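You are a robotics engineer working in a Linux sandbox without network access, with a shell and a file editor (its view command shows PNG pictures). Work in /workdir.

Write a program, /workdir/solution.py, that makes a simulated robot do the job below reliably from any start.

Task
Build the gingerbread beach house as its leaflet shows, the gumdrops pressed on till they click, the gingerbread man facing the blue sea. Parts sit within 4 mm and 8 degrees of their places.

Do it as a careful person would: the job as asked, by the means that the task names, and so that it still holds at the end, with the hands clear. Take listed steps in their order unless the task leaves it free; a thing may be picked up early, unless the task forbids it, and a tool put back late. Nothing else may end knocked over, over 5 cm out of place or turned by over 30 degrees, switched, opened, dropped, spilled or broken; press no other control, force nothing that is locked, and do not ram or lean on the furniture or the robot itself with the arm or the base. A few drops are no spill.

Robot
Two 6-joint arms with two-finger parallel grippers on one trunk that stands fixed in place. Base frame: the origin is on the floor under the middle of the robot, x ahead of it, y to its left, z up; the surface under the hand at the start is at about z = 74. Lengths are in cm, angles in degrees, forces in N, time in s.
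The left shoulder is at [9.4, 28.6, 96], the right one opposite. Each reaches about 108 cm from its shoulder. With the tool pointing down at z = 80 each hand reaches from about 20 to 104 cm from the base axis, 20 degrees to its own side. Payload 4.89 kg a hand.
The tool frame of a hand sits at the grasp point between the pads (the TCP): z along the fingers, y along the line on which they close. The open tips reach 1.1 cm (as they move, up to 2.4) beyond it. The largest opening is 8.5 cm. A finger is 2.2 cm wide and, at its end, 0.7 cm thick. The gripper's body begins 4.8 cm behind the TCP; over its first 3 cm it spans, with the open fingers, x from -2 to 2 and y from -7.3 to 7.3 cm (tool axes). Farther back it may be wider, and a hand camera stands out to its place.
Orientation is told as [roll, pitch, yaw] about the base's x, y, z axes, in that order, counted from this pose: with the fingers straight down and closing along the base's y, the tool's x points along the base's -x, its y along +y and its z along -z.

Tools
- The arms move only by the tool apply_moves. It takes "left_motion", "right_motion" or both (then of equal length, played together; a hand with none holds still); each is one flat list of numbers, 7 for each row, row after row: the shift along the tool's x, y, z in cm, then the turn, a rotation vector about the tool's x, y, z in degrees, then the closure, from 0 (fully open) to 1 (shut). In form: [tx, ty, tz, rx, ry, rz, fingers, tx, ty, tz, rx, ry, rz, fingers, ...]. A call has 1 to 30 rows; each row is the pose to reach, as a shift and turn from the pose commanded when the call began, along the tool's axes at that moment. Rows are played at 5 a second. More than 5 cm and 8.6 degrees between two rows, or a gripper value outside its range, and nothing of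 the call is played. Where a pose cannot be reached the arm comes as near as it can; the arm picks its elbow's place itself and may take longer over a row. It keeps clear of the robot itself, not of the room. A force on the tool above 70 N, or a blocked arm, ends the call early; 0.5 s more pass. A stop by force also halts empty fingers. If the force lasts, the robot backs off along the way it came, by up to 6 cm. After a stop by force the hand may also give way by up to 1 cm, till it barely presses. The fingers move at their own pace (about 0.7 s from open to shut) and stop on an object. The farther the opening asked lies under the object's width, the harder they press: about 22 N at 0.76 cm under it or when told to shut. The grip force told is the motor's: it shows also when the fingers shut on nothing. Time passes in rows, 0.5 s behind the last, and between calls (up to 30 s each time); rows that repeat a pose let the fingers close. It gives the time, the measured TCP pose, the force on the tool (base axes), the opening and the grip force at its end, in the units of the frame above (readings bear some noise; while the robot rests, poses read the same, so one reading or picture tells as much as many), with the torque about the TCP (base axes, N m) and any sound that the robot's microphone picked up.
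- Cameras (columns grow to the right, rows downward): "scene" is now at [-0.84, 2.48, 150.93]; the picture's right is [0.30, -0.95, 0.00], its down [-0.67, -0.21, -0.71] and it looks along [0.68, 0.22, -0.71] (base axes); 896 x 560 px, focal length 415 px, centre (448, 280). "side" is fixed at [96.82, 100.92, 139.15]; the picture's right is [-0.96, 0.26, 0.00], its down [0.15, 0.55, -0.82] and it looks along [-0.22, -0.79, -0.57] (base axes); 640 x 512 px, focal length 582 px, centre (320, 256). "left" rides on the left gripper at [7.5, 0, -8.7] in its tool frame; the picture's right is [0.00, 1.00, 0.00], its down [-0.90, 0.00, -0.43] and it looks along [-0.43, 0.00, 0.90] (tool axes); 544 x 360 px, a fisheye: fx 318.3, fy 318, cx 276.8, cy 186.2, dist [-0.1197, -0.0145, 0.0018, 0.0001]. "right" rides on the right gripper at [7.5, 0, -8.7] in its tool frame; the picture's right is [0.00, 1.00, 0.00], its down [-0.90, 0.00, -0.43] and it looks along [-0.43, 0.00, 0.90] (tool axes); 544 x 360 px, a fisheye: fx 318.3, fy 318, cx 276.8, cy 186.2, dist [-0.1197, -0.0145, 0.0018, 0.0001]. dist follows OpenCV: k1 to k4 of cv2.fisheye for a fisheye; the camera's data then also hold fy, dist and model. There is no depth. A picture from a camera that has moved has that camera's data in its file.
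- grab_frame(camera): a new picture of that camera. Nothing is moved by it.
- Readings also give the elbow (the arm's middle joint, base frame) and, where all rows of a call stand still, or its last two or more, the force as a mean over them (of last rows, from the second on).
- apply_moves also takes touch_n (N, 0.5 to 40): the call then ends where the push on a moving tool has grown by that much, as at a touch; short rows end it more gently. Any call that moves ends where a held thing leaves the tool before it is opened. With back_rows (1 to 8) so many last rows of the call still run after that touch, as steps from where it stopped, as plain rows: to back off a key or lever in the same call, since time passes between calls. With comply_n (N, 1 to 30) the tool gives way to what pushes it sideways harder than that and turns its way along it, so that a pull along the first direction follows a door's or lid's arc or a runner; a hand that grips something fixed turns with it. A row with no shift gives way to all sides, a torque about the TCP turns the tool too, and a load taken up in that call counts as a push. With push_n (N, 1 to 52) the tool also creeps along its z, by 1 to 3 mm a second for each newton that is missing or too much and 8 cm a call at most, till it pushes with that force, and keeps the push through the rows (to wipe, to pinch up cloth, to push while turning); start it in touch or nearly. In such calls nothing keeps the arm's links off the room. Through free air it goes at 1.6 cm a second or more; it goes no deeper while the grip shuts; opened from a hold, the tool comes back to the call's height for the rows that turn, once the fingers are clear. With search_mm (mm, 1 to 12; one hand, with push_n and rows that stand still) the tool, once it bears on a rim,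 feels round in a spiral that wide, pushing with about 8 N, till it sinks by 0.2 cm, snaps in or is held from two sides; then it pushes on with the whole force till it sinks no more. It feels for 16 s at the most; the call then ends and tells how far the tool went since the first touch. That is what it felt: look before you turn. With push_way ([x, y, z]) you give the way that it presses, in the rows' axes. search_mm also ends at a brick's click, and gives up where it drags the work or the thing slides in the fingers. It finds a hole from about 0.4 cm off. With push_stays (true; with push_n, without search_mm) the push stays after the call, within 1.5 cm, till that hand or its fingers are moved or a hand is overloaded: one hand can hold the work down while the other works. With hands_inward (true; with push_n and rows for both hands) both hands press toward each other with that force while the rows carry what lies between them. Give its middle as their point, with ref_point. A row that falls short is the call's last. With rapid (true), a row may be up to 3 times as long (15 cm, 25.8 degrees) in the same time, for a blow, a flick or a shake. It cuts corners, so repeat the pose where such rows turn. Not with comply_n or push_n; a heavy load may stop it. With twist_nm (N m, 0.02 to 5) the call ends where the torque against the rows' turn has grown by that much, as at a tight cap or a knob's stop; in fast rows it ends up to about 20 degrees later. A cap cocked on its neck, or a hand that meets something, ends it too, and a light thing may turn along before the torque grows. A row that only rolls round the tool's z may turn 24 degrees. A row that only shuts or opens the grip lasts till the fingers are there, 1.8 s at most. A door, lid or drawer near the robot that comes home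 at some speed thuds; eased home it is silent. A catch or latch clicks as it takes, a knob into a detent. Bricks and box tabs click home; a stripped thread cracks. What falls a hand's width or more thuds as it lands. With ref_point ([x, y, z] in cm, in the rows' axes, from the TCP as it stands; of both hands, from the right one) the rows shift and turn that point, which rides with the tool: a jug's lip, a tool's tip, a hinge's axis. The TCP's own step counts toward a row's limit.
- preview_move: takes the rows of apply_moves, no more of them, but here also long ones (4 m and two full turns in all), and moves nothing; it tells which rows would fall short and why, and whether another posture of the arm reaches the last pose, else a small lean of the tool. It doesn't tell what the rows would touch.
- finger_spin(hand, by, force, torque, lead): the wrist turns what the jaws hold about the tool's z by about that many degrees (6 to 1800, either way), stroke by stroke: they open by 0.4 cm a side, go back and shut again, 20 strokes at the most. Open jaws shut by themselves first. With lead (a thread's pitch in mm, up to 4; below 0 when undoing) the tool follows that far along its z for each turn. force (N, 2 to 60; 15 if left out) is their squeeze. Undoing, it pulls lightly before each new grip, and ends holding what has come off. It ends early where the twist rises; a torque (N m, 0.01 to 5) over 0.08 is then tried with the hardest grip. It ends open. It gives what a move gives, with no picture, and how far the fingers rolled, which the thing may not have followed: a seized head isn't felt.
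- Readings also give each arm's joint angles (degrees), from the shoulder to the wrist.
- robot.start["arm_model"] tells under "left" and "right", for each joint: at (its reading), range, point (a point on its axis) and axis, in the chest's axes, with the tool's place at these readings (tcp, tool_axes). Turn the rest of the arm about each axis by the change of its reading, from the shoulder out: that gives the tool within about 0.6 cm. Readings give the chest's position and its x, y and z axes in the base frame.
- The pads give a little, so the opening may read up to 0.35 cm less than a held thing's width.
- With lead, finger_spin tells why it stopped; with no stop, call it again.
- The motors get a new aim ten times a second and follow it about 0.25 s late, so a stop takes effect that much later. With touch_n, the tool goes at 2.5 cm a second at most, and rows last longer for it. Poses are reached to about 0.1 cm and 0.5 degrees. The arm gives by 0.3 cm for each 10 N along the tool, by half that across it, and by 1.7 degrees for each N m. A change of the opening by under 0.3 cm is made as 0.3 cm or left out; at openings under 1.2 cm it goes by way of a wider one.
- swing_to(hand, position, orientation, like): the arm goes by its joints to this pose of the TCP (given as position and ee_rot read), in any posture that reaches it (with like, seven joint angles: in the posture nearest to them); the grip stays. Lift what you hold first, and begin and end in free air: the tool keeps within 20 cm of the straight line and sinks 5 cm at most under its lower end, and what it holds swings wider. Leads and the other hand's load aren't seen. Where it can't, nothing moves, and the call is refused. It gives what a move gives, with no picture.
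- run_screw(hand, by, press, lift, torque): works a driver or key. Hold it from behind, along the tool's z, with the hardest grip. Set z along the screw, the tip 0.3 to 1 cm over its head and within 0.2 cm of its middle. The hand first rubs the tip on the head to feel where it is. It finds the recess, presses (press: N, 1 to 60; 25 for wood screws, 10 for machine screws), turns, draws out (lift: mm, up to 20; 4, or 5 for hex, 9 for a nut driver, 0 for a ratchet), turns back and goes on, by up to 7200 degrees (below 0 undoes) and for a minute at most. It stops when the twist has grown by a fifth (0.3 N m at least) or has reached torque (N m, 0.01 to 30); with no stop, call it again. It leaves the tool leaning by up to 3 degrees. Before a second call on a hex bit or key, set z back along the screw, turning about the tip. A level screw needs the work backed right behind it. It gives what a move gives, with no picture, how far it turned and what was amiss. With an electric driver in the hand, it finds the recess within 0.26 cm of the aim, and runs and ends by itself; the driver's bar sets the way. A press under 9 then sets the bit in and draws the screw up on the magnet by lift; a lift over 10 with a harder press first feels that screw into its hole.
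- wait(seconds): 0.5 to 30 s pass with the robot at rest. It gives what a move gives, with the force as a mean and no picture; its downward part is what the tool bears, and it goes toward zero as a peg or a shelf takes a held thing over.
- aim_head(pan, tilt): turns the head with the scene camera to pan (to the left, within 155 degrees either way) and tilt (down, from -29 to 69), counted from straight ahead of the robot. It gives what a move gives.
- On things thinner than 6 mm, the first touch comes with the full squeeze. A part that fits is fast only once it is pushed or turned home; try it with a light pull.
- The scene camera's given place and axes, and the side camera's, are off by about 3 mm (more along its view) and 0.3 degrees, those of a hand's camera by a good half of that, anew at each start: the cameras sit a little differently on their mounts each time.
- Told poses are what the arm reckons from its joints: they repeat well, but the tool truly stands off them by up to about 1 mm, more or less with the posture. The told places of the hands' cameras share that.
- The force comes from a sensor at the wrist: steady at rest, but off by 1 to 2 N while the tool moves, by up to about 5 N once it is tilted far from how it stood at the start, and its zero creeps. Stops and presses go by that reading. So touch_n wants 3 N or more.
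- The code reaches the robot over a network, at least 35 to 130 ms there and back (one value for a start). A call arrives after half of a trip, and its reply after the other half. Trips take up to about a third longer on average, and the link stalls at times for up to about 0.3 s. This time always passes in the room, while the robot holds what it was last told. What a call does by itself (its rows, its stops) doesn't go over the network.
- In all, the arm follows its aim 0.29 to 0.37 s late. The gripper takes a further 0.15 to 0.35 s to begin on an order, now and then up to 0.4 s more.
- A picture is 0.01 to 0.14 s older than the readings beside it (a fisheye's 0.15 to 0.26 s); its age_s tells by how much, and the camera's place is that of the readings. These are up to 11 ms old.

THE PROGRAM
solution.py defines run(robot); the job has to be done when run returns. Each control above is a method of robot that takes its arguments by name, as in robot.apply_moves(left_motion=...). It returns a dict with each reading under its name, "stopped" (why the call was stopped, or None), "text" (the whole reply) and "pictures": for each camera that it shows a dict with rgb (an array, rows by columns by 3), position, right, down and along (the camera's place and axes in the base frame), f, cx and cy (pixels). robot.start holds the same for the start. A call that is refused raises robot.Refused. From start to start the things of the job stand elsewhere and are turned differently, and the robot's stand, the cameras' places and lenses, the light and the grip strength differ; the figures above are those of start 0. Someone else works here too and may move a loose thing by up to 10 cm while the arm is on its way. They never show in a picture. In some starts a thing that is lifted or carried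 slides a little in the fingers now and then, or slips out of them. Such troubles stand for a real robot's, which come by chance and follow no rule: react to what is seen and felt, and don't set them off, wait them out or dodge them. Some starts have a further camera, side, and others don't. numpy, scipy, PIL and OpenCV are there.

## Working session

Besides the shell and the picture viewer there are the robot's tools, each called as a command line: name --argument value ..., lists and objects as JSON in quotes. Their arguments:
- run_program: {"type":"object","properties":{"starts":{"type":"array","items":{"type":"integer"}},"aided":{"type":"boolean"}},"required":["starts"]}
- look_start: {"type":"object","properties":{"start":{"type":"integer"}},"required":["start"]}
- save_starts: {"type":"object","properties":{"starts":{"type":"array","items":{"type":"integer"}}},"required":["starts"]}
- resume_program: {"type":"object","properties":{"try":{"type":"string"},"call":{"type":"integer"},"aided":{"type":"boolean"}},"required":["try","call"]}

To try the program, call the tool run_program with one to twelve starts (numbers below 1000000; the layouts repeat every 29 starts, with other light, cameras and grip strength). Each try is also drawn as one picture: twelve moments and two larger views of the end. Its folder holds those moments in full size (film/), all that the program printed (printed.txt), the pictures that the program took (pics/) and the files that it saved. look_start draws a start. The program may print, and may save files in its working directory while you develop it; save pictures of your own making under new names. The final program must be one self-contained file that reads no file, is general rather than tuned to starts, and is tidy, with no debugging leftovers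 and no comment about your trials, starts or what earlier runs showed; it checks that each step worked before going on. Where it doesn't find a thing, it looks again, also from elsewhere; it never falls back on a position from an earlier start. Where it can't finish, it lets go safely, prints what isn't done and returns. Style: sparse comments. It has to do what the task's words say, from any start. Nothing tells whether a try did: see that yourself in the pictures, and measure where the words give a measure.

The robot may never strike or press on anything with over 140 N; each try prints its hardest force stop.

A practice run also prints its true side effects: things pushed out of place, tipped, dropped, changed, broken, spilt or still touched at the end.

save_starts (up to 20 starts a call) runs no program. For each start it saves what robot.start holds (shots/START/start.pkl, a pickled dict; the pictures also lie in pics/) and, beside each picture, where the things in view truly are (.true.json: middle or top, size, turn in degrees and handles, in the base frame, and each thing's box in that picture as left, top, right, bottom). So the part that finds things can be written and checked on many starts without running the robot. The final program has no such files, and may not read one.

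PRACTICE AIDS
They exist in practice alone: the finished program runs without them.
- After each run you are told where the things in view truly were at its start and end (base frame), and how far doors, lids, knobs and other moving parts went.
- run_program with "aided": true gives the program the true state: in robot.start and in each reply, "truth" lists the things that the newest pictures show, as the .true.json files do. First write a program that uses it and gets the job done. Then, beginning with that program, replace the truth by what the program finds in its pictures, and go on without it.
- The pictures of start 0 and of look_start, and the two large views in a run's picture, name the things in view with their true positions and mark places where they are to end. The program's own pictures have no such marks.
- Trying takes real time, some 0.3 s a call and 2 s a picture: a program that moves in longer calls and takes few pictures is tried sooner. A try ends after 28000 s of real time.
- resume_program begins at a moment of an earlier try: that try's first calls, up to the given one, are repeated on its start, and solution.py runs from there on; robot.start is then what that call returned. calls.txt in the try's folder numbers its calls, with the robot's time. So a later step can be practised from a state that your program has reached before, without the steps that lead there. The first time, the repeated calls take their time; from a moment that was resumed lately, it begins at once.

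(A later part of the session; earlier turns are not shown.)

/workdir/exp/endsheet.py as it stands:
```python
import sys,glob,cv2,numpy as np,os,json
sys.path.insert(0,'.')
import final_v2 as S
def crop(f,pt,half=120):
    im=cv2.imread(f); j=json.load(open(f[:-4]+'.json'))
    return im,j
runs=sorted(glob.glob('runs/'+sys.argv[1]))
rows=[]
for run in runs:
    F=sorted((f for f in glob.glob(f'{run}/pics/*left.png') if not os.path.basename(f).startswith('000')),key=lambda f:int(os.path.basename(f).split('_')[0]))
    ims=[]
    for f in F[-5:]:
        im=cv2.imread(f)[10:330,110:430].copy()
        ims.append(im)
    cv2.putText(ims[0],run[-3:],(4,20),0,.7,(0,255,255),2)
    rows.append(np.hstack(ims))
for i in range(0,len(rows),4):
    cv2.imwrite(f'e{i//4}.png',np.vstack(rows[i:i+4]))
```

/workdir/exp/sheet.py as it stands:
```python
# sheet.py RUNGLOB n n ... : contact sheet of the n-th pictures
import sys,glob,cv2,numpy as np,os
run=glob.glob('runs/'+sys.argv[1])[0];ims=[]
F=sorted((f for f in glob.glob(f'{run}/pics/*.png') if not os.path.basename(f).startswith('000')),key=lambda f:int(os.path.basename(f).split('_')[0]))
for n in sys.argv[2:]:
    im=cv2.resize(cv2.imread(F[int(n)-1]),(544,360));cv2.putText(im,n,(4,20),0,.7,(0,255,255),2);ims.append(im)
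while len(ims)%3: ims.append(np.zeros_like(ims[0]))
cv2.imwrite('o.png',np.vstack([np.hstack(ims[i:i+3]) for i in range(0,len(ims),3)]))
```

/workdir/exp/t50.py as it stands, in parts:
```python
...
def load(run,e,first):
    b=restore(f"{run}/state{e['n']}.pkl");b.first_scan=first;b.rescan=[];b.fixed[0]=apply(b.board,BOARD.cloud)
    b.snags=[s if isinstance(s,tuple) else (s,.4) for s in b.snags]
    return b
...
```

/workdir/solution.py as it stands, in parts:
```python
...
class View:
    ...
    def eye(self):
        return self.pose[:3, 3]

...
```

run_program --starts '[291,292,293,294,295,296,297,298,299,300]' --aided false

```text
start 291: the program ran to its end; ended at 810 s after 461 calls; force stops 0; side effects: none; picture: runs/049_start291/film.png
truly, at the start (base frame, cm): candy stilt middle [59.9, 22.8, 77.9], turned -135.0 degrees; candy stilt middle [56.5, 19.4, 77.9], turned -135.0 degrees; candy stilt middle [53.1, 16.1, 77.9], turned -135.0 degrees; candy stilt middle [49.7, 12.7, 77.9], turned -135.0 degrees; gingerbread deck middle [106.3, 36.5, 76.0], turned -135.0 degrees; gingerbread gable middle [100.5, 44.5, 79.8], turned -135.0 degrees; gingerbread wall middle [94.0, 51.0, 77.6], turned -135.0 degrees; gingerbread roof middle [81.9, 40.3, 75.8], turned -135.0 degrees; gingerbread gable middle [97.2, 47.7, 79.8], turned -135.0 degrees; gingerbread wall middle [90.7, 54.2, 77.6], turned -135.0 degrees; gingerbread roof middle [70.8, 35.7, 75.8], turned 46.0 degrees; ridge candy middle [87.1, 45.5, 76.2], turned -135.0 degrees; palm trunk middle [61.3, 3.0, 81.6], turned -135.0 degrees; palm top middle [64.6, 8.6, 75.6], turned -64.0 degrees; cookie surfboard middle [62.6, 15.9, 78.6], turned -135.0 degrees; gingerbread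 man middle [56.4, 9.8, 78.3], turned -135.0 degrees
truly, at the end (base frame, cm): candy stilt middle [83.3, 21.4, 78.3], turned -120.0 degrees; candy stilt middle [91.4, 29.5, 78.3], turned -137.0 degrees; candy stilt middle [89.7, 15.1, 78.3], turned -133.0 degrees; candy stilt middle [97.8, 23.1, 78.3], turned -120.0 degrees; gingerbread deck middle [90.6, 22.2, 80.8], turned -135.0 degrees; gingerbread gable middle [88.6, 24.2, 84.2], turned -135.0 degrees; gingerbread wall middle [88.4, 19.9, 83.1], turned 135.0 degrees; gingerbread roof middle [88.4, 20.0, 88.0], turned -135.0 degrees; gingerbread gable middle [92.6, 20.2, 84.2], turned -135.0 degrees; gingerbread wall middle [92.9, 24.4, 83.1], turned 136.0 degrees; gingerbread roof middle [92.7, 24.5, 88.0], turned 45.0 degrees; ridge candy middle [90.7, 22.2, 89.5], turned -135.0 degrees; palm trunk middle [83.4, 11.6, 82.0], turned -121.0 degrees; palm top middle [83.4, 11.5, 88.2], turned -45.0 degrees; cookie surfboard middle [78.9, 20.3, 79.0], turned -135.0 degrees; gingerbread man middle [78.0, 15.9, 78.6], turned -135.0 degrees
The beach house is built.

start 292: the program ran to its end; ended at 5547 s after 2333 calls; force stops 0; side effects: gb wall broken; picture: runs/049_start292/film.png
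truly, at the start (base frame, cm): candy stilt middle [59.9, 22.8, 77.9], turned -135.0 degrees; candy stilt middle [56.5, 19.4, 77.9], turned -135.0 degrees; candy stilt middle [53.1, 16.1, 77.9], turned -135.0 degrees; candy stilt middle [49.7, 12.7, 77.9], turned -135.0 degrees; gingerbread deck middle [106.4, 34.2, 76.0], turned -49.0 degrees; gingerbread gable middle [100.5, 44.5, 79.8], turned -135.0 degrees; gingerbread wall middle [94.0, 51.0, 77.6], turned -135.0 degrees; gingerbread roof middle [83.3, 39.3, 75.8], turned -24.0 degrees; gingerbread gable middle [97.2, 47.7, 79.8], turned -135.0 degrees; gingerbread wall middle [90.7, 54.2, 77.6], turned -135.0 degrees; gingerbread roof middle [75.4, 33.8, 75.8], turned -135.0 degrees; ridge candy middle [87.1, 45.5, 76.2], turned -135.0 degrees; palm trunk middle [61.3, 3.0, 81.6], turned -135.0 degrees; palm top middle [69.1, -3.7, 75.6], turned 58.0 degrees; cookie surfboard middle [62.6, 15.9, 78.6], turned -135.0 degrees; gingerbread man middle [56.4, 9.8, 78.3], turned -135.0 degrees
truly, at the end (base frame, cm): candy stilt middle [83.3, 21.5, 78.3], turned -122.0 degrees; candy stilt middle [91.4, 29.5, 78.3], turned -135.0 degrees; candy stilt middle [89.7, 15.1, 78.3], turned -134.0 degrees; candy stilt middle [97.8, 23.2, 78.3], turned -120.0 degrees; gingerbread deck middle [90.7, 22.3, 80.8], turned -135.0 degrees; gingerbread gable middle [88.7, 24.2, 84.2], turned -135.0 degrees; gingerbread wall middle [90.6, 54.5, 77.7], turned 45.0 degrees; gingerbread roof middle [83.3, 39.3, 75.8], turned -24.0 degrees; gingerbread gable middle [92.6, 20.2, 84.2], turned -135.0 degrees; gingerbread wall middle [93.0, 24.5, 83.1], turned 135.0 degrees; gingerbread roof middle [75.4, 33.8, 75.8], turned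 -135.0 degrees; ridge candy middle [87.1, 45.5, 76.2], turned -135.0 degrees; palm trunk middle [61.3, 3.0, 81.6], turned -135.0 degrees; palm top middle [69.1, -3.7, 75.6], turned 58.0 degrees; cookie surfboard middle [62.6, 15.9, 78.6], turned -135.0 degrees; gingerbread man middle [56.4, 9.8, 78.3], turned -135.0 degrees
Trying again: the red gumdrop is not where it was.
Trying again: the wall does not sit in its place.
Trying again: the wall did not go into its place.
Trying again: the wall did not go into its place.
Trying again: the wall did not go into its place.
Trying again: the wall did not go into its place.
Trying again: the wall left the fingers.
Trying again: the wall is not where it was.
Trying again: the wall did not go into its place.
Trying again: the wall did not go into its place.
Trying again: the wall did not go into its place.
Trying again: the wall did not go into its place.
Trying again: the wall did not go into its place.
Stopped: the wall would not go into its place.
Not done: wall, wall, roof, roof, ridge, palm trunk, palm top, gingerbread man, surfboard.

start 293: the program ran to its end; ended at 795 s after 453 calls; force stops 0; side effects: none; picture: runs/049_start293/film.png
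truly, at the start (base frame, cm): candy stilt middle [59.9, 22.8, 77.9], turned -135.0 degrees; candy stilt middle [56.5, 19.4, 77.9], turned -135.0 degrees; candy stilt middle [53.1, 16.1, 77.9], turned -135.0 degrees; candy stilt middle [49.7, 12.7, 77.9], turned -135.0 degrees; gingerbread deck middle [106.3, 36.5, 76.0], turned -135.0 degrees; gingerbread gable middle [100.5, 44.5, 79.8], turned -135.0 degrees; gingerbread wall middle [94.0, 51.0, 77.6], turned -135.0 degrees; gingerbread roof middle [81.9, 40.3, 75.8], turned -135.0 degrees; gingerbread gable middle [97.2, 47.7, 79.8], turned -135.0 degrees; gingerbread wall middle [90.7, 54.2, 77.6], turned -135.0 degrees; gingerbread roof middle [75.4, 33.8, 75.8], turned -135.0 degrees; ridge candy middle [87.1, 45.5, 76.2], turned -135.0 degrees; palm trunk middle [61.3, 3.0, 81.6], turned -135.0 degrees; palm top middle [68.0, 9.8, 75.6], turned -135.0 degrees; cookie surfboard middle [62.6, 15.9, 78.6], turned -135.0 degrees; gingerbread man middle [56.4, 9.8, 78.3], turned -135.0 degrees
truly, at the end (base frame, cm): candy stilt middle [83.3, 21.4, 78.3], turned -122.0 degrees; candy stilt middle [91.4, 29.6, 78.3], turned -134.0 degrees; candy stilt middle [89.7, 15.1, 78.3], turned -137.0 degrees; candy stilt middle [97.7, 23.2, 78.3], turned -121.0 degrees; gingerbread deck middle [90.5, 22.3, 80.8], turned -135.0 degrees; gingerbread gable middle [88.5, 24.3, 84.2], turned -135.0 degrees; gingerbread wall middle [88.3, 20.0, 83.1], turned 135.0 degrees; gingerbread roof middle [88.3, 20.1, 88.0], turned -134.0 degrees; gingerbread gable middle [92.5, 20.3, 84.2], turned -135.0 degrees; gingerbread wall middle [92.8, 24.6, 83.1], turned 135.0 degrees; gingerbread roof middle [92.7, 24.5, 88.0], turned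 -134.0 degrees; ridge candy middle [90.5, 22.3, 89.5], turned -134.0 degrees; palm trunk middle [83.5, 11.6, 82.0], turned -120.0 degrees; palm top middle [83.4, 11.5, 88.2], turned -107.0 degrees; cookie surfboard middle [78.9, 20.4, 79.0], turned -135.0 degrees; gingerbread man middle [77.9, 16.0, 78.6], turned -135.0 degrees
The beach house is built.

start 294: the program ran to its end; ended at 927 s after 518 calls; force stops 0; side effects: none; picture: runs/049_start294/film.png
truly, at the start (base frame, cm): candy stilt middle [59.9, 22.8, 77.9], turned -135.0 degrees; candy stilt middle [56.5, 19.4, 77.9], turned -135.0 degrees; candy stilt middle [53.1, 16.1, 77.9], turned -135.0 degrees; candy stilt middle [49.7, 12.7, 77.9], turned -135.0 degrees; gingerbread deck middle [109.4, 34.6, 76.0], turned 24.0 degrees; gingerbread gable middle [100.5, 44.5, 79.8], turned -135.0 degrees; gingerbread wall middle [94.0, 51.0, 77.6], turned -135.0 degrees; gingerbread roof middle [77.2, 44.7, 75.8], turned -38.0 degrees; gingerbread gable middle [97.2, 47.7, 79.8], turned -135.0 degrees; gingerbread wall middle [90.7, 54.2, 77.6], turned -135.0 degrees; gingerbread roof middle [75.4, 33.8, 75.8], turned -135.0 degrees; ridge candy middle [87.1, 45.5, 76.2], turned -135.0 degrees; palm trunk middle [61.3, 3.0, 81.6], turned -135.0 degrees; palm top middle [75.2, 3.1, 75.6], turned 95.0 degrees; cookie surfboard middle [62.6, 15.9, 78.6], turned -135.0 degrees; gingerbread man middle [56.4, 9.8, 78.3], turned -135.0 degrees
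truly, at the end (base frame, cm): candy stilt middle [83.3, 21.4, 78.3], turned -120.0 degrees; candy stilt middle [91.4, 29.5, 78.3], turned -135.0 degrees; candy stilt middle [89.7, 15.1, 78.3], turned -135.0 degrees; candy stilt middle [97.8, 23.2, 78.3], turned -121.0 degrees; gingerbread deck middle [90.5, 22.3, 80.8], turned 45.0 degrees; gingerbread gable middle [88.5, 24.3, 84.2], turned -134.0 degrees; gingerbread wall middle [88.3, 20.0, 83.1], turned 135.0 degrees; gingerbread roof middle [88.3, 20.1, 88.0], turned 45.0 degrees; gingerbread gable middle [92.5, 20.3, 84.2], turned -134.0 degrees; gingerbread wall middle [92.8, 24.6, 83.1], turned 135.0 degrees; gingerbread roof middle [92.7, 24.5, 88.0], turned -135.0 degrees; ridge candy middle [90.5, 22.3, 89.5], turned -135.0 degrees; palm trunk middle [83.4, 11.6, 82.0], turned -120.0 degrees; palm top middle [83.4, 11.6, 88.2], turned 75.0 degrees; cookie surfboard middle [79.0, 20.3, 79.0], turned -135.0 degrees; gingerbread man middle [77.9, 15.9, 78.6], turned -135.0 degrees
Trying again: the red gumdrop is not where it was.
The beach house is built.

start 295: the program ran to its end; ended at 812 s after 464 calls; force stops 0; side effects: none; picture: runs/049_start295/film.png
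truly, at the start (base frame, cm): candy stilt middle [59.9, 22.8, 77.9], turned -135.0 degrees; candy stilt middle [56.5, 19.4, 77.9], turned -135.0 degrees; candy stilt middle [53.1, 16.1, 77.9], turned -135.0 degrees; candy stilt middle [49.7, 12.7, 77.9], turned -135.0 degrees; gingerbread deck middle [106.1, 32.8, 76.0], turned 147.0 degrees; gingerbread gable middle [100.5, 44.5, 79.8], turned -135.0 degrees; gingerbread wall middle [94.0, 51.0, 77.6], turned -135.0 degrees; gingerbread roof middle [81.9, 41.3, 75.8], turned -144.0 degrees; gingerbread gable middle [97.2, 47.7, 79.8], turned -135.0 degrees; gingerbread wall middle [90.7, 54.2, 77.6], turned -135.0 degrees; gingerbread roof middle [69.2, 28.4, 75.8], turned 173.0 degrees; ridge candy middle [87.1, 45.5, 76.2], turned -135.0 degrees; palm trunk middle [61.3, 3.0, 81.6], turned -135.0 degrees; palm top middle [67.0, -3.7, 75.6], turned 64.0 degrees; cookie surfboard middle [62.6, 15.9, 78.6], turned -135.0 degrees; gingerbread man middle [56.4, 9.8, 78.3], turned -135.0 degrees
truly, at the end (base frame, cm): candy stilt middle [83.3, 21.5, 78.3], turned -122.0 degrees; candy stilt middle [91.4, 29.5, 78.3], turned -135.0 degrees; candy stilt middle [89.7, 15.1, 78.3], turned -134.0 degrees; candy stilt middle [97.7, 23.1, 78.3], turned -122.0 degrees; gingerbread deck middle [90.5, 22.4, 80.8], turned -135.0 degrees; gingerbread gable middle [88.6, 24.3, 84.2], turned -135.0 degrees; gingerbread wall middle [88.3, 20.1, 83.1], turned 135.0 degrees; gingerbread roof middle [92.8, 24.5, 88.0], turned -135.0 degrees; gingerbread gable middle [92.5, 20.3, 84.2], turned -135.0 degrees; gingerbread wall middle [92.9, 24.6, 83.1], turned 135.0 degrees; gingerbread roof middle [88.4, 20.1, 88.0], turned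 -135.0 degrees; ridge candy middle [90.6, 22.3, 89.5], turned -135.0 degrees; palm trunk middle [83.5, 11.6, 82.0], turned -121.0 degrees; palm top middle [83.5, 11.7, 88.2], turned 135.0 degrees; cookie surfboard middle [78.9, 20.4, 79.0], turned -135.0 degrees; gingerbread man middle [77.9, 16.0, 78.6], turned -135.0 degrees
The beach house is built.

start 296: the program ran to its end; ended at 1037 s after 584 calls; force stops 0; side effects: none; picture: runs/049_start296/film.png
truly, at the start (base frame, cm): candy stilt middle [59.9, 29.9, 77.9], turned -135.0 degrees; candy stilt middle [56.5, 26.5, 77.9], turned -135.0 degrees; candy stilt middle [53.1, 23.1, 77.9], turned -135.0 degrees; candy stilt middle [49.7, 19.7, 77.9], turned -135.0 degrees; gingerbread deck middle [106.3, 43.6, 76.0], turned -135.0 degrees; gingerbread gable middle [100.5, 51.5, 79.8], turned -135.0 degrees; gingerbread wall middle [94.0, 58.1, 77.6], turned -135.0 degrees; gingerbread roof middle [81.9, 47.4, 75.8], turned -135.0 degrees; gingerbread gable middle [97.2, 54.8, 79.8], turned -135.0 degrees; gingerbread wall middle [90.7, 61.3, 77.6], turned -135.0 degrees; gingerbread roof middle [71.0, 45.3, 75.8], turned -45.0 degrees; ridge candy middle [87.1, 52.6, 76.2], turned -135.0 degrees; palm trunk middle [61.3, 10.1, 81.6], turned -135.0 degrees; palm top middle [69.4, 10.0, 75.6], turned 149.0 degrees; cookie surfboard middle [62.6, 23.0, 78.6], turned -135.0 degrees; gingerbread man middle [56.4, 16.8, 78.3], turned -135.0 degrees
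truly, at the end (base frame, cm): candy stilt middle [97.8, 30.2, 78.3], turned -136.0 degrees; candy stilt middle [91.4, 36.6, 78.3], turned -135.0 degrees; candy stilt middle [89.7, 22.2, 78.3], turned -135.0 degrees; candy stilt middle [83.3, 28.5, 78.3], turned -121.0 degrees; gingerbread deck middle [90.5, 29.4, 80.8], turned -135.0 degrees; gingerbread gable middle [88.5, 31.4, 84.2], turned -135.0 degrees; gingerbread wall middle [88.3, 27.1, 83.1], turned 135.0 degrees; gingerbread roof middle [92.7, 31.6, 88.0], turned -134.0 degrees; gingerbread gable middle [92.6, 27.4, 84.2], turned -135.0 degrees; gingerbread wall middle [92.8, 31.6, 83.1], turned 135.0 degrees; gingerbread roof middle [88.3, 27.2, 88.0], turned 46.0 degrees; ridge candy middle [90.6, 29.3, 89.5], turned -134.0 degrees; palm trunk middle [83.4, 18.7, 82.0], turned -119.0 degrees; palm top middle [83.4, 18.7, 88.2], turned 136.0 degrees; cookie surfboard middle [78.9, 27.4, 79.0], turned -135.0 degrees; gingerbread man middle [77.9, 23.0, 78.6], turned -135.0 degrees
Trying again: the wall left the fingers.
Trying again: the ridge left the fingers.
The beach house is built.

start 297: the program ran to its end; ended at 1499 s after 840 calls; force stops 0; side effects: none; picture: runs/049_start297/film.png
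truly, at the start (base frame, cm): candy stilt middle [59.9, 22.8, 77.9], turned -135.0 degrees; candy stilt middle [56.5, 19.4, 77.9], turned -135.0 degrees; candy stilt middle [53.1, 16.1, 77.9], turned -135.0 degrees; candy stilt middle [49.7, 12.7, 77.9], turned -135.0 degrees; gingerbread deck middle [106.3, 36.5, 76.0], turned -135.0 degrees; gingerbread gable middle [100.5, 44.5, 79.8], turned -135.0 degrees; gingerbread wall middle [94.0, 51.0, 77.6], turned -135.0 degrees; gingerbread roof middle [81.9, 40.3, 75.8], turned -135.0 degrees; gingerbread gable middle [97.2, 47.7, 79.8], turned -135.0 degrees; gingerbread wall middle [90.7, 54.2, 77.6], turned -135.0 degrees; gingerbread roof middle [75.4, 33.8, 75.8], turned -135.0 degrees; ridge candy middle [87.1, 45.5, 76.2], turned -135.0 degrees; palm trunk middle [61.3, 3.0, 81.6], turned -135.0 degrees; palm top middle [68.0, 9.8, 75.6], turned -135.0 degrees; cookie surfboard middle [62.6, 15.9, 78.6], turned -135.0 degrees; gingerbread man middle [56.4, 9.8, 78.3], turned -135.0 degrees
truly, at the end (base frame, cm): candy stilt middle [83.3, 21.5, 78.3], turned -120.0 degrees; candy stilt middle [91.4, 29.6, 78.3], turned -131.0 degrees; candy stilt middle [89.7, 15.1, 78.3], turned -139.0 degrees; candy stilt middle [97.8, 23.2, 78.3], turned -124.0 degrees; gingerbread deck middle [90.5, 22.3, 80.8], turned -135.0 degrees; gingerbread gable middle [88.5, 24.4, 84.2], turned -135.0 degrees; gingerbread wall middle [88.3, 20.1, 83.1], turned 135.0 degrees; gingerbread roof middle [92.6, 24.6, 88.0], turned -134.0 degrees; gingerbread gable middle [92.5, 20.4, 84.2], turned -135.0 degrees; gingerbread wall middle [92.8, 24.7, 83.1], turned 136.0 degrees; gingerbread roof middle [88.3, 20.2, 88.0], turned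 -134.0 degrees; ridge candy middle [90.5, 22.4, 89.5], turned -134.0 degrees; palm trunk middle [83.4, 11.6, 82.0], turned -121.0 degrees; palm top middle [83.4, 11.6, 88.2], turned -165.0 degrees; cookie surfboard middle [79.0, 20.3, 79.0], turned 45.0 degrees; gingerbread man middle [77.9, 16.0, 78.6], turned -135.0 degrees
Trying again: the deck left the fingers.
Trying again: the deck does not sit in its place.
Trying again: the gable left the fingers.
Trying again: the palm top left the fingers.
Trying again: the surfboard left the fingers.
The beach house is built.

start 298: the program ran to its end; ended at 831 s after 458 calls; force stops 0; side effects: none; picture: runs/049_start298/film.png
truly, at the start (base frame, cm): candy stilt middle [59.9, 22.8, 77.9], turned -135.0 degrees; candy stilt middle [56.5, 19.4, 77.9], turned -135.0 degrees; candy stilt middle [53.1, 16.1, 77.9], turned -135.0 degrees; candy stilt middle [49.7, 12.7, 77.9], turned -135.0 degrees; gingerbread deck middle [108.3, 34.5, 76.0], turned 74.0 degrees; gingerbread gable middle [100.5, 44.5, 79.8], turned -135.0 degrees; gingerbread wall middle [94.0, 51.0, 77.6], turned -135.0 degrees; gingerbread roof middle [81.9, 40.3, 75.8], turned -135.0 degrees; gingerbread gable middle [97.2, 47.7, 79.8], turned -135.0 degrees; gingerbread wall middle [90.7, 54.2, 77.6], turned -135.0 degrees; gingerbread roof middle [73.2, 30.1, 75.8], turned 122.0 degrees; ridge candy middle [87.1, 45.5, 76.2], turned -135.0 degrees; palm trunk middle [61.3, 3.0, 81.6], turned -135.0 degrees; palm top middle [66.8, -0.8, 75.6], turned 7.0 degrees; cookie surfboard middle [62.6, 15.9, 78.6], turned -135.0 degrees; gingerbread man middle [56.4, 9.8, 78.3], turned -135.0 degrees
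truly, at the end (base frame, cm): candy stilt middle [83.3, 21.5, 78.3], turned -122.0 degrees; candy stilt middle [91.4, 29.6, 78.3], turned -136.0 degrees; candy stilt middle [89.7, 15.1, 78.3], turned -138.0 degrees; candy stilt middle [97.7, 23.2, 78.3], turned -120.0 degrees; gingerbread deck middle [90.5, 22.3, 80.8], turned 45.0 degrees; gingerbread gable middle [88.5, 24.4, 84.2], turned -136.0 degrees; gingerbread wall middle [88.2, 20.2, 83.1], turned 135.0 degrees; gingerbread roof middle [92.7, 24.6, 88.0], turned -135.0 degrees; gingerbread gable middle [92.5, 20.4, 84.2], turned -136.0 degrees; gingerbread wall middle [92.8, 24.6, 83.1], turned 135.0 degrees; gingerbread roof middle [88.3, 20.2, 88.0], turned -135.0 degrees; ridge candy middle [90.5, 22.3, 89.5], turned -135.0 degrees; palm trunk middle [83.4, 11.6, 82.0], turned -121.0 degrees; palm top middle [83.4, 11.6, 88.2], turned 15.0 degrees; cookie surfboard middle [78.9, 20.4, 79.0], turned -135.0 degrees; gingerbread man middle [77.9, 16.0, 78.6], turned -135.0 degrees
The beach house is built.

start 299: the program ran to its end; ended at 1024 s after 578 calls; force stops 0; side effects: none; picture: runs/049_start299/film.png
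truly, at the start (base frame, cm): candy stilt middle [59.9, 22.8, 77.9], turned -135.0 degrees; candy stilt middle [56.5, 19.4, 77.9], turned -135.0 degrees; candy stilt middle [53.1, 16.1, 77.9], turned -135.0 degrees; candy stilt middle [49.7, 12.7, 77.9], turned -135.0 degrees; gingerbread deck middle [106.3, 36.5, 76.0], turned -135.0 degrees; gingerbread gable middle [100.5, 44.5, 79.8], turned -135.0 degrees; gingerbread wall middle [94.0, 51.0, 77.6], turned -135.0 degrees; gingerbread roof middle [83.3, 40.3, 75.8], turned 32.0 degrees; gingerbread gable middle [97.2, 47.7, 79.8], turned -135.0 degrees; gingerbread wall middle [90.7, 54.2, 77.6], turned -135.0 degrees; gingerbread roof middle [75.4, 33.8, 75.8], turned -135.0 degrees; ridge candy middle [87.1, 45.5, 76.2], turned -135.0 degrees; palm trunk middle [61.3, 3.0, 81.6], turned -135.0 degrees; palm top middle [67.2, 0.9, 75.6], turned 58.0 degrees; cookie surfboard middle [62.6, 15.9, 78.6], turned -135.0 degrees; gingerbread man middle [56.4, 9.8, 78.3], turned -135.0 degrees
truly, at the end (base frame, cm): candy stilt middle [83.3, 21.5, 78.3], turned -148.0 degrees; candy stilt middle [91.4, 29.6, 78.3], turned -135.0 degrees; candy stilt middle [89.7, 15.1, 78.3], turned -135.0 degrees; candy stilt middle [97.8, 23.2, 78.3], turned -121.0 degrees; gingerbread deck middle [90.5, 22.4, 80.8], turned -135.0 degrees; gingerbread gable middle [88.5, 24.4, 84.2], turned -135.0 degrees; gingerbread wall middle [88.2, 20.1, 83.1], turned 135.0 degrees; gingerbread roof middle [92.6, 24.6, 88.0], turned 46.0 degrees; gingerbread gable middle [92.5, 20.4, 84.2], turned -135.0 degrees; gingerbread wall middle [92.8, 24.7, 83.1], turned 135.0 degrees; gingerbread roof middle [88.2, 20.3, 88.0], turned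 -134.0 degrees; ridge candy middle [90.5, 22.4, 89.5], turned -134.0 degrees; palm trunk middle [83.4, 11.6, 82.0], turned -120.0 degrees; palm top middle [83.4, 11.7, 88.2], turned 75.0 degrees; cookie surfboard middle [78.9, 20.4, 79.0], turned -135.0 degrees; gingerbread man middle [77.9, 16.0, 78.6], turned -135.0 degrees
Trying again: the stilt left the fingers.
Trying again: the gable left the fingers.
The beach house is built.

start 300: the program ran to its end; ended at 1043 s after 585 calls; force stops 0; side effects: none; picture: runs/049_start300/film.png
truly, at the start (base frame, cm): candy stilt middle [59.9, 22.8, 77.9], turned -135.0 degrees; candy stilt middle [56.5, 19.4, 77.9], turned -135.0 degrees; candy stilt middle [53.1, 16.1, 77.9], turned -135.0 degrees; candy stilt middle [49.7, 12.7, 77.9], turned -135.0 degrees; gingerbread deck middle [106.3, 36.5, 76.0], turned -135.0 degrees; gingerbread gable middle [100.5, 44.5, 79.8], turned -135.0 degrees; gingerbread wall middle [94.0, 51.0, 77.6], turned -135.0 degrees; gingerbread roof middle [81.2, 42.9, 75.8], turned -117.0 degrees; gingerbread gable middle [97.2, 47.7, 79.8], turned -135.0 degrees; gingerbread wall middle [90.7, 54.2, 77.6], turned -135.0 degrees; gingerbread roof middle [66.8, 29.4, 75.8], turned 90.0 degrees; ridge candy middle [87.1, 45.5, 76.2], turned -135.0 degrees; palm trunk middle [61.3, 3.0, 81.6], turned -135.0 degrees; palm top middle [66.3, 10.0, 75.6], turned 146.0 degrees; cookie surfboard middle [62.6, 15.9, 78.6], turned -135.0 degrees; gingerbread man middle [56.4, 9.8, 78.3], turned -135.0 degrees
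truly, at the end (base frame, cm): candy stilt middle [83.3, 21.5, 78.3], turned -120.0 degrees; candy stilt middle [91.4, 29.6, 78.3], turned -136.0 degrees; candy stilt middle [89.7, 15.1, 78.3], turned -135.0 degrees; candy stilt middle [97.8, 23.2, 78.3], turned -122.0 degrees; gingerbread deck middle [90.5, 22.4, 80.8], turned -135.0 degrees; gingerbread gable middle [88.5, 24.4, 84.2], turned -134.0 degrees; gingerbread wall middle [88.3, 20.1, 83.1], turned 136.0 degrees; gingerbread roof middle [92.7, 24.6, 88.0], turned -134.0 degrees; gingerbread gable middle [92.5, 20.4, 84.2], turned -134.0 degrees; gingerbread wall middle [92.8, 24.8, 83.1], turned 136.0 degrees; gingerbread roof middle [88.3, 20.2, 88.0], turned 46.0 degrees; ridge candy middle [90.6, 22.4, 89.5], turned -134.0 degrees; palm trunk middle [83.4, 11.6, 82.0], turned -120.0 degrees; palm top middle [83.5, 11.7, 88.2], turned 136.0 degrees; cookie surfboard middle [78.9, 20.4, 79.0], turned -135.0 degrees; gingerbread man middle [77.8, 16.0, 78.6], turned -135.0 degrees
Trying again: the gable left the fingers.
Trying again: the roof left the fingers.
The beach house is built.
```

```bash
cd /workdir && cmp solution.py final_v3.py && echo same && python3 - <<'E'
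import glob,os,json,numpy as np
m=np.eye(4); m[:3,3]=(7.5,0,-8.7); m[:3,:3]=np.c_[(0,1,0),(-.9,0,-.43),(-.43,0,.9)]
F=sorted(glob.glob('runs/049_start292/pics/*left.png'),key=lambda f:int(os.path.basename(f).split('_')[0]))
C=[l.split()[0] for l in open('runs/049_start292/calls.txt') if 'grab' in l]
print(len(F),len(C))
o=[]
for n in range(85,min(len(F),330)):
    j=json.load(open(F[n][:-4]+'.json'))
    T=np.eye(4);T[:3,3]=j['position'];T[:3,:3]=np.c_[j['right'],j['down'],j['along']]
    t=(T@np.linalg.inv(m))[:3,3]
    if not 91.0<t[2]<92.6: o.append(f'{n+1}/c{C[n]}:({t[0]:.0f},{t[1]:.0f},{t[2]:.0f})')
print(' '.join(o))
E
```

```text
same
886 886
86/c272:(60,21,86) 87/c274:(57,17,88) 88/c276:(52,15,86) 89/c278:(56,11,87) 90/c280:(60,9,86) 91/c282:(63,8,84) 92/c284:(58,14,82) 93/c290:(83,22,89) 95/c305:(96,47,90) 96/c311:(91,20,94) 97/c318:(91,19,94) 98/c320:(85,25,96) 100/c324:(99,43,90) 101/c330:(87,23,94) 102/c337:(87,23,94) 103/c339:(93,17,96) 104/c341:(96,49,88) 105/c343:(90,54,86) 106/c349:(92,25,98) 108/c359:(87,19,93) 109/c361:(91,24,94) 110/c363:(93,26,94) 119/c383:(99,46,90) 131/c407:(92,25,103) 132/c409:(91,27,103) 133/c411:(90,27,103) 134/c413:(86,25,101) 135/c415:(90,21,102) 136/c417:(90,23,103) 137/c420:(94,15,94) 138/c422:(92,18,93) 142/c430:(91,14,93) 143/c433:(91,68,93) 144/c435:(91,70,93) 145/c437:(90,70,93) 149/c446:(47,20,93) 151/c450:(41,19,94) 153/c454:(40,14,93) 157/c463:(91,79,90) 158/c465:(94,76,90) 159/c467:(97,71,90) 161/c471:(88,57,88) 162/c473:(94,51,86) 163/c479:(92,25,97) 164/c504:(94,51,87) 173/c528:(99,46,90) 185/c552:(93,25,102) 186/c554:(91,27,102) 187/c556:(90,27,102) 188/c558:(86,25,101) 189/c560:(90,22,102) 190/c562:(90,23,102) 191/c565:(94,14,93) 192/c567:(92,17,93) 195/c573:(92,7,93) 196/c575:(91,13,93) 197/c578:(97,20,90) 200/c584:(93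,20,88) 201/c586:(95,15,90) 202/c588:(93,19,90) 203/c591:(89,3,94) 204/c593:(87,6,94) 205/c595:(90,5,94) 206/c597:(86,2,93) 208/c601:(86,3,94) 209/c604:(68,42,87) 210/c606:(65,46,86) 211/c608:(63,41,88) 212/c610:(58,40,86) 213/c612:(61,36,87) 214/c614:(65,33,86) 215/c616:(88,57,88) 216/c618:(94,51,86) 217/c625:(92,25,98) 218/c650:(94,51,86) 227/c674:(99,46,90) 239/c698:(95,15,93) 240/c700:(92,18,93) 244/c708:(91,14,93) 245/c711:(97,20,90) 248/c717:(93,20,89) 249/c719:(95,15,91) 250/c721:(93,19,90) 251/c724:(53,-8,97) 253/c728:(48,-8,94) 255/c732:(46,-14,93) 256/c734:(50,-16,101) 257/c737:(65,6,94) 258/c739:(62,10,93) 259/c741:(60,5,94) 260/c743:(55,3,93) 261/c745:(58,-0,94) 262/c747:(62,-3,93) 263/c749:(88,57,88) 264/c751:(94,51,86) 265/c757:(92,25,97) 266/c782:(94,51,86) 275/c806:(99,46,90) 287/c830:(95,15,93) 288/c832:(92,18,93) 291/c838:(93,8,93) 292/c840:(91,14,93) 293/c843:(97,21,91) 296/c849:(92,20,89) 297/c851:(95,15,90) 298/c853:(93,20,91) 299/c856:(49,23,93) 301/c860:(44,22,94) 303/c864:(43,17,93) 305/c869:(53,-8,97) 307/c873:(48,-9,94) 309/c877:(46,-14,93) 310/c879:(50,-16,101) 311/c882:(65,6,94) 312/c884:(62,10,93) 313/c886:(60,5,94) 314/c888:(55,3,93) 315/c890:(58,-0,94) 316/c892:(62,-3,93) 317/c894:(88,57,88) 318/c896:(94,51,86) 319/c902:(92,25,97) 320/c927:(94,51,86) 329/c951:(99,46,90)
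```

View /workdir/runs/049_start292/film.png

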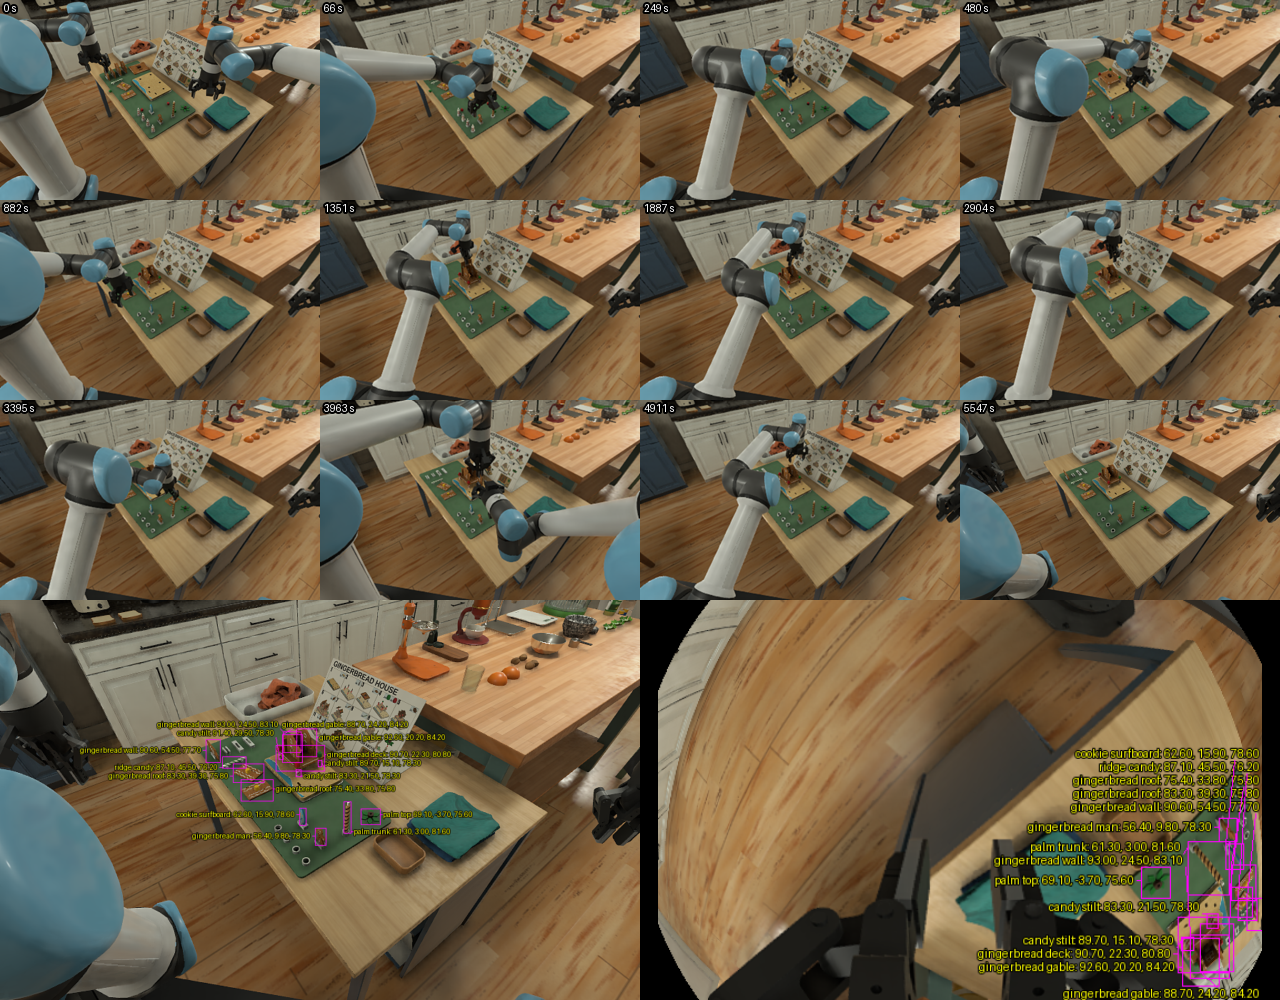

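```bash
cd /workdir && python3 exp/sheet.py '049*292' 106 107 108 109 110 131 133 135 163 && OMP_NUM_THREADS=1 python3 exp/endsheet.py '049*29[13-9]' && cp e0.png f0.png && cp e1.png f1.png && OMP_NUM_THREADS=1 python3 exp/endsheet.py '049*300' && python3 -c "
import cv2,numpy as np
cv2.imwrite('f1.png',np.vstack([cv2.imread('f1.png'),cv2.imread('e0.png')]))"
```

```text
(no output)
```

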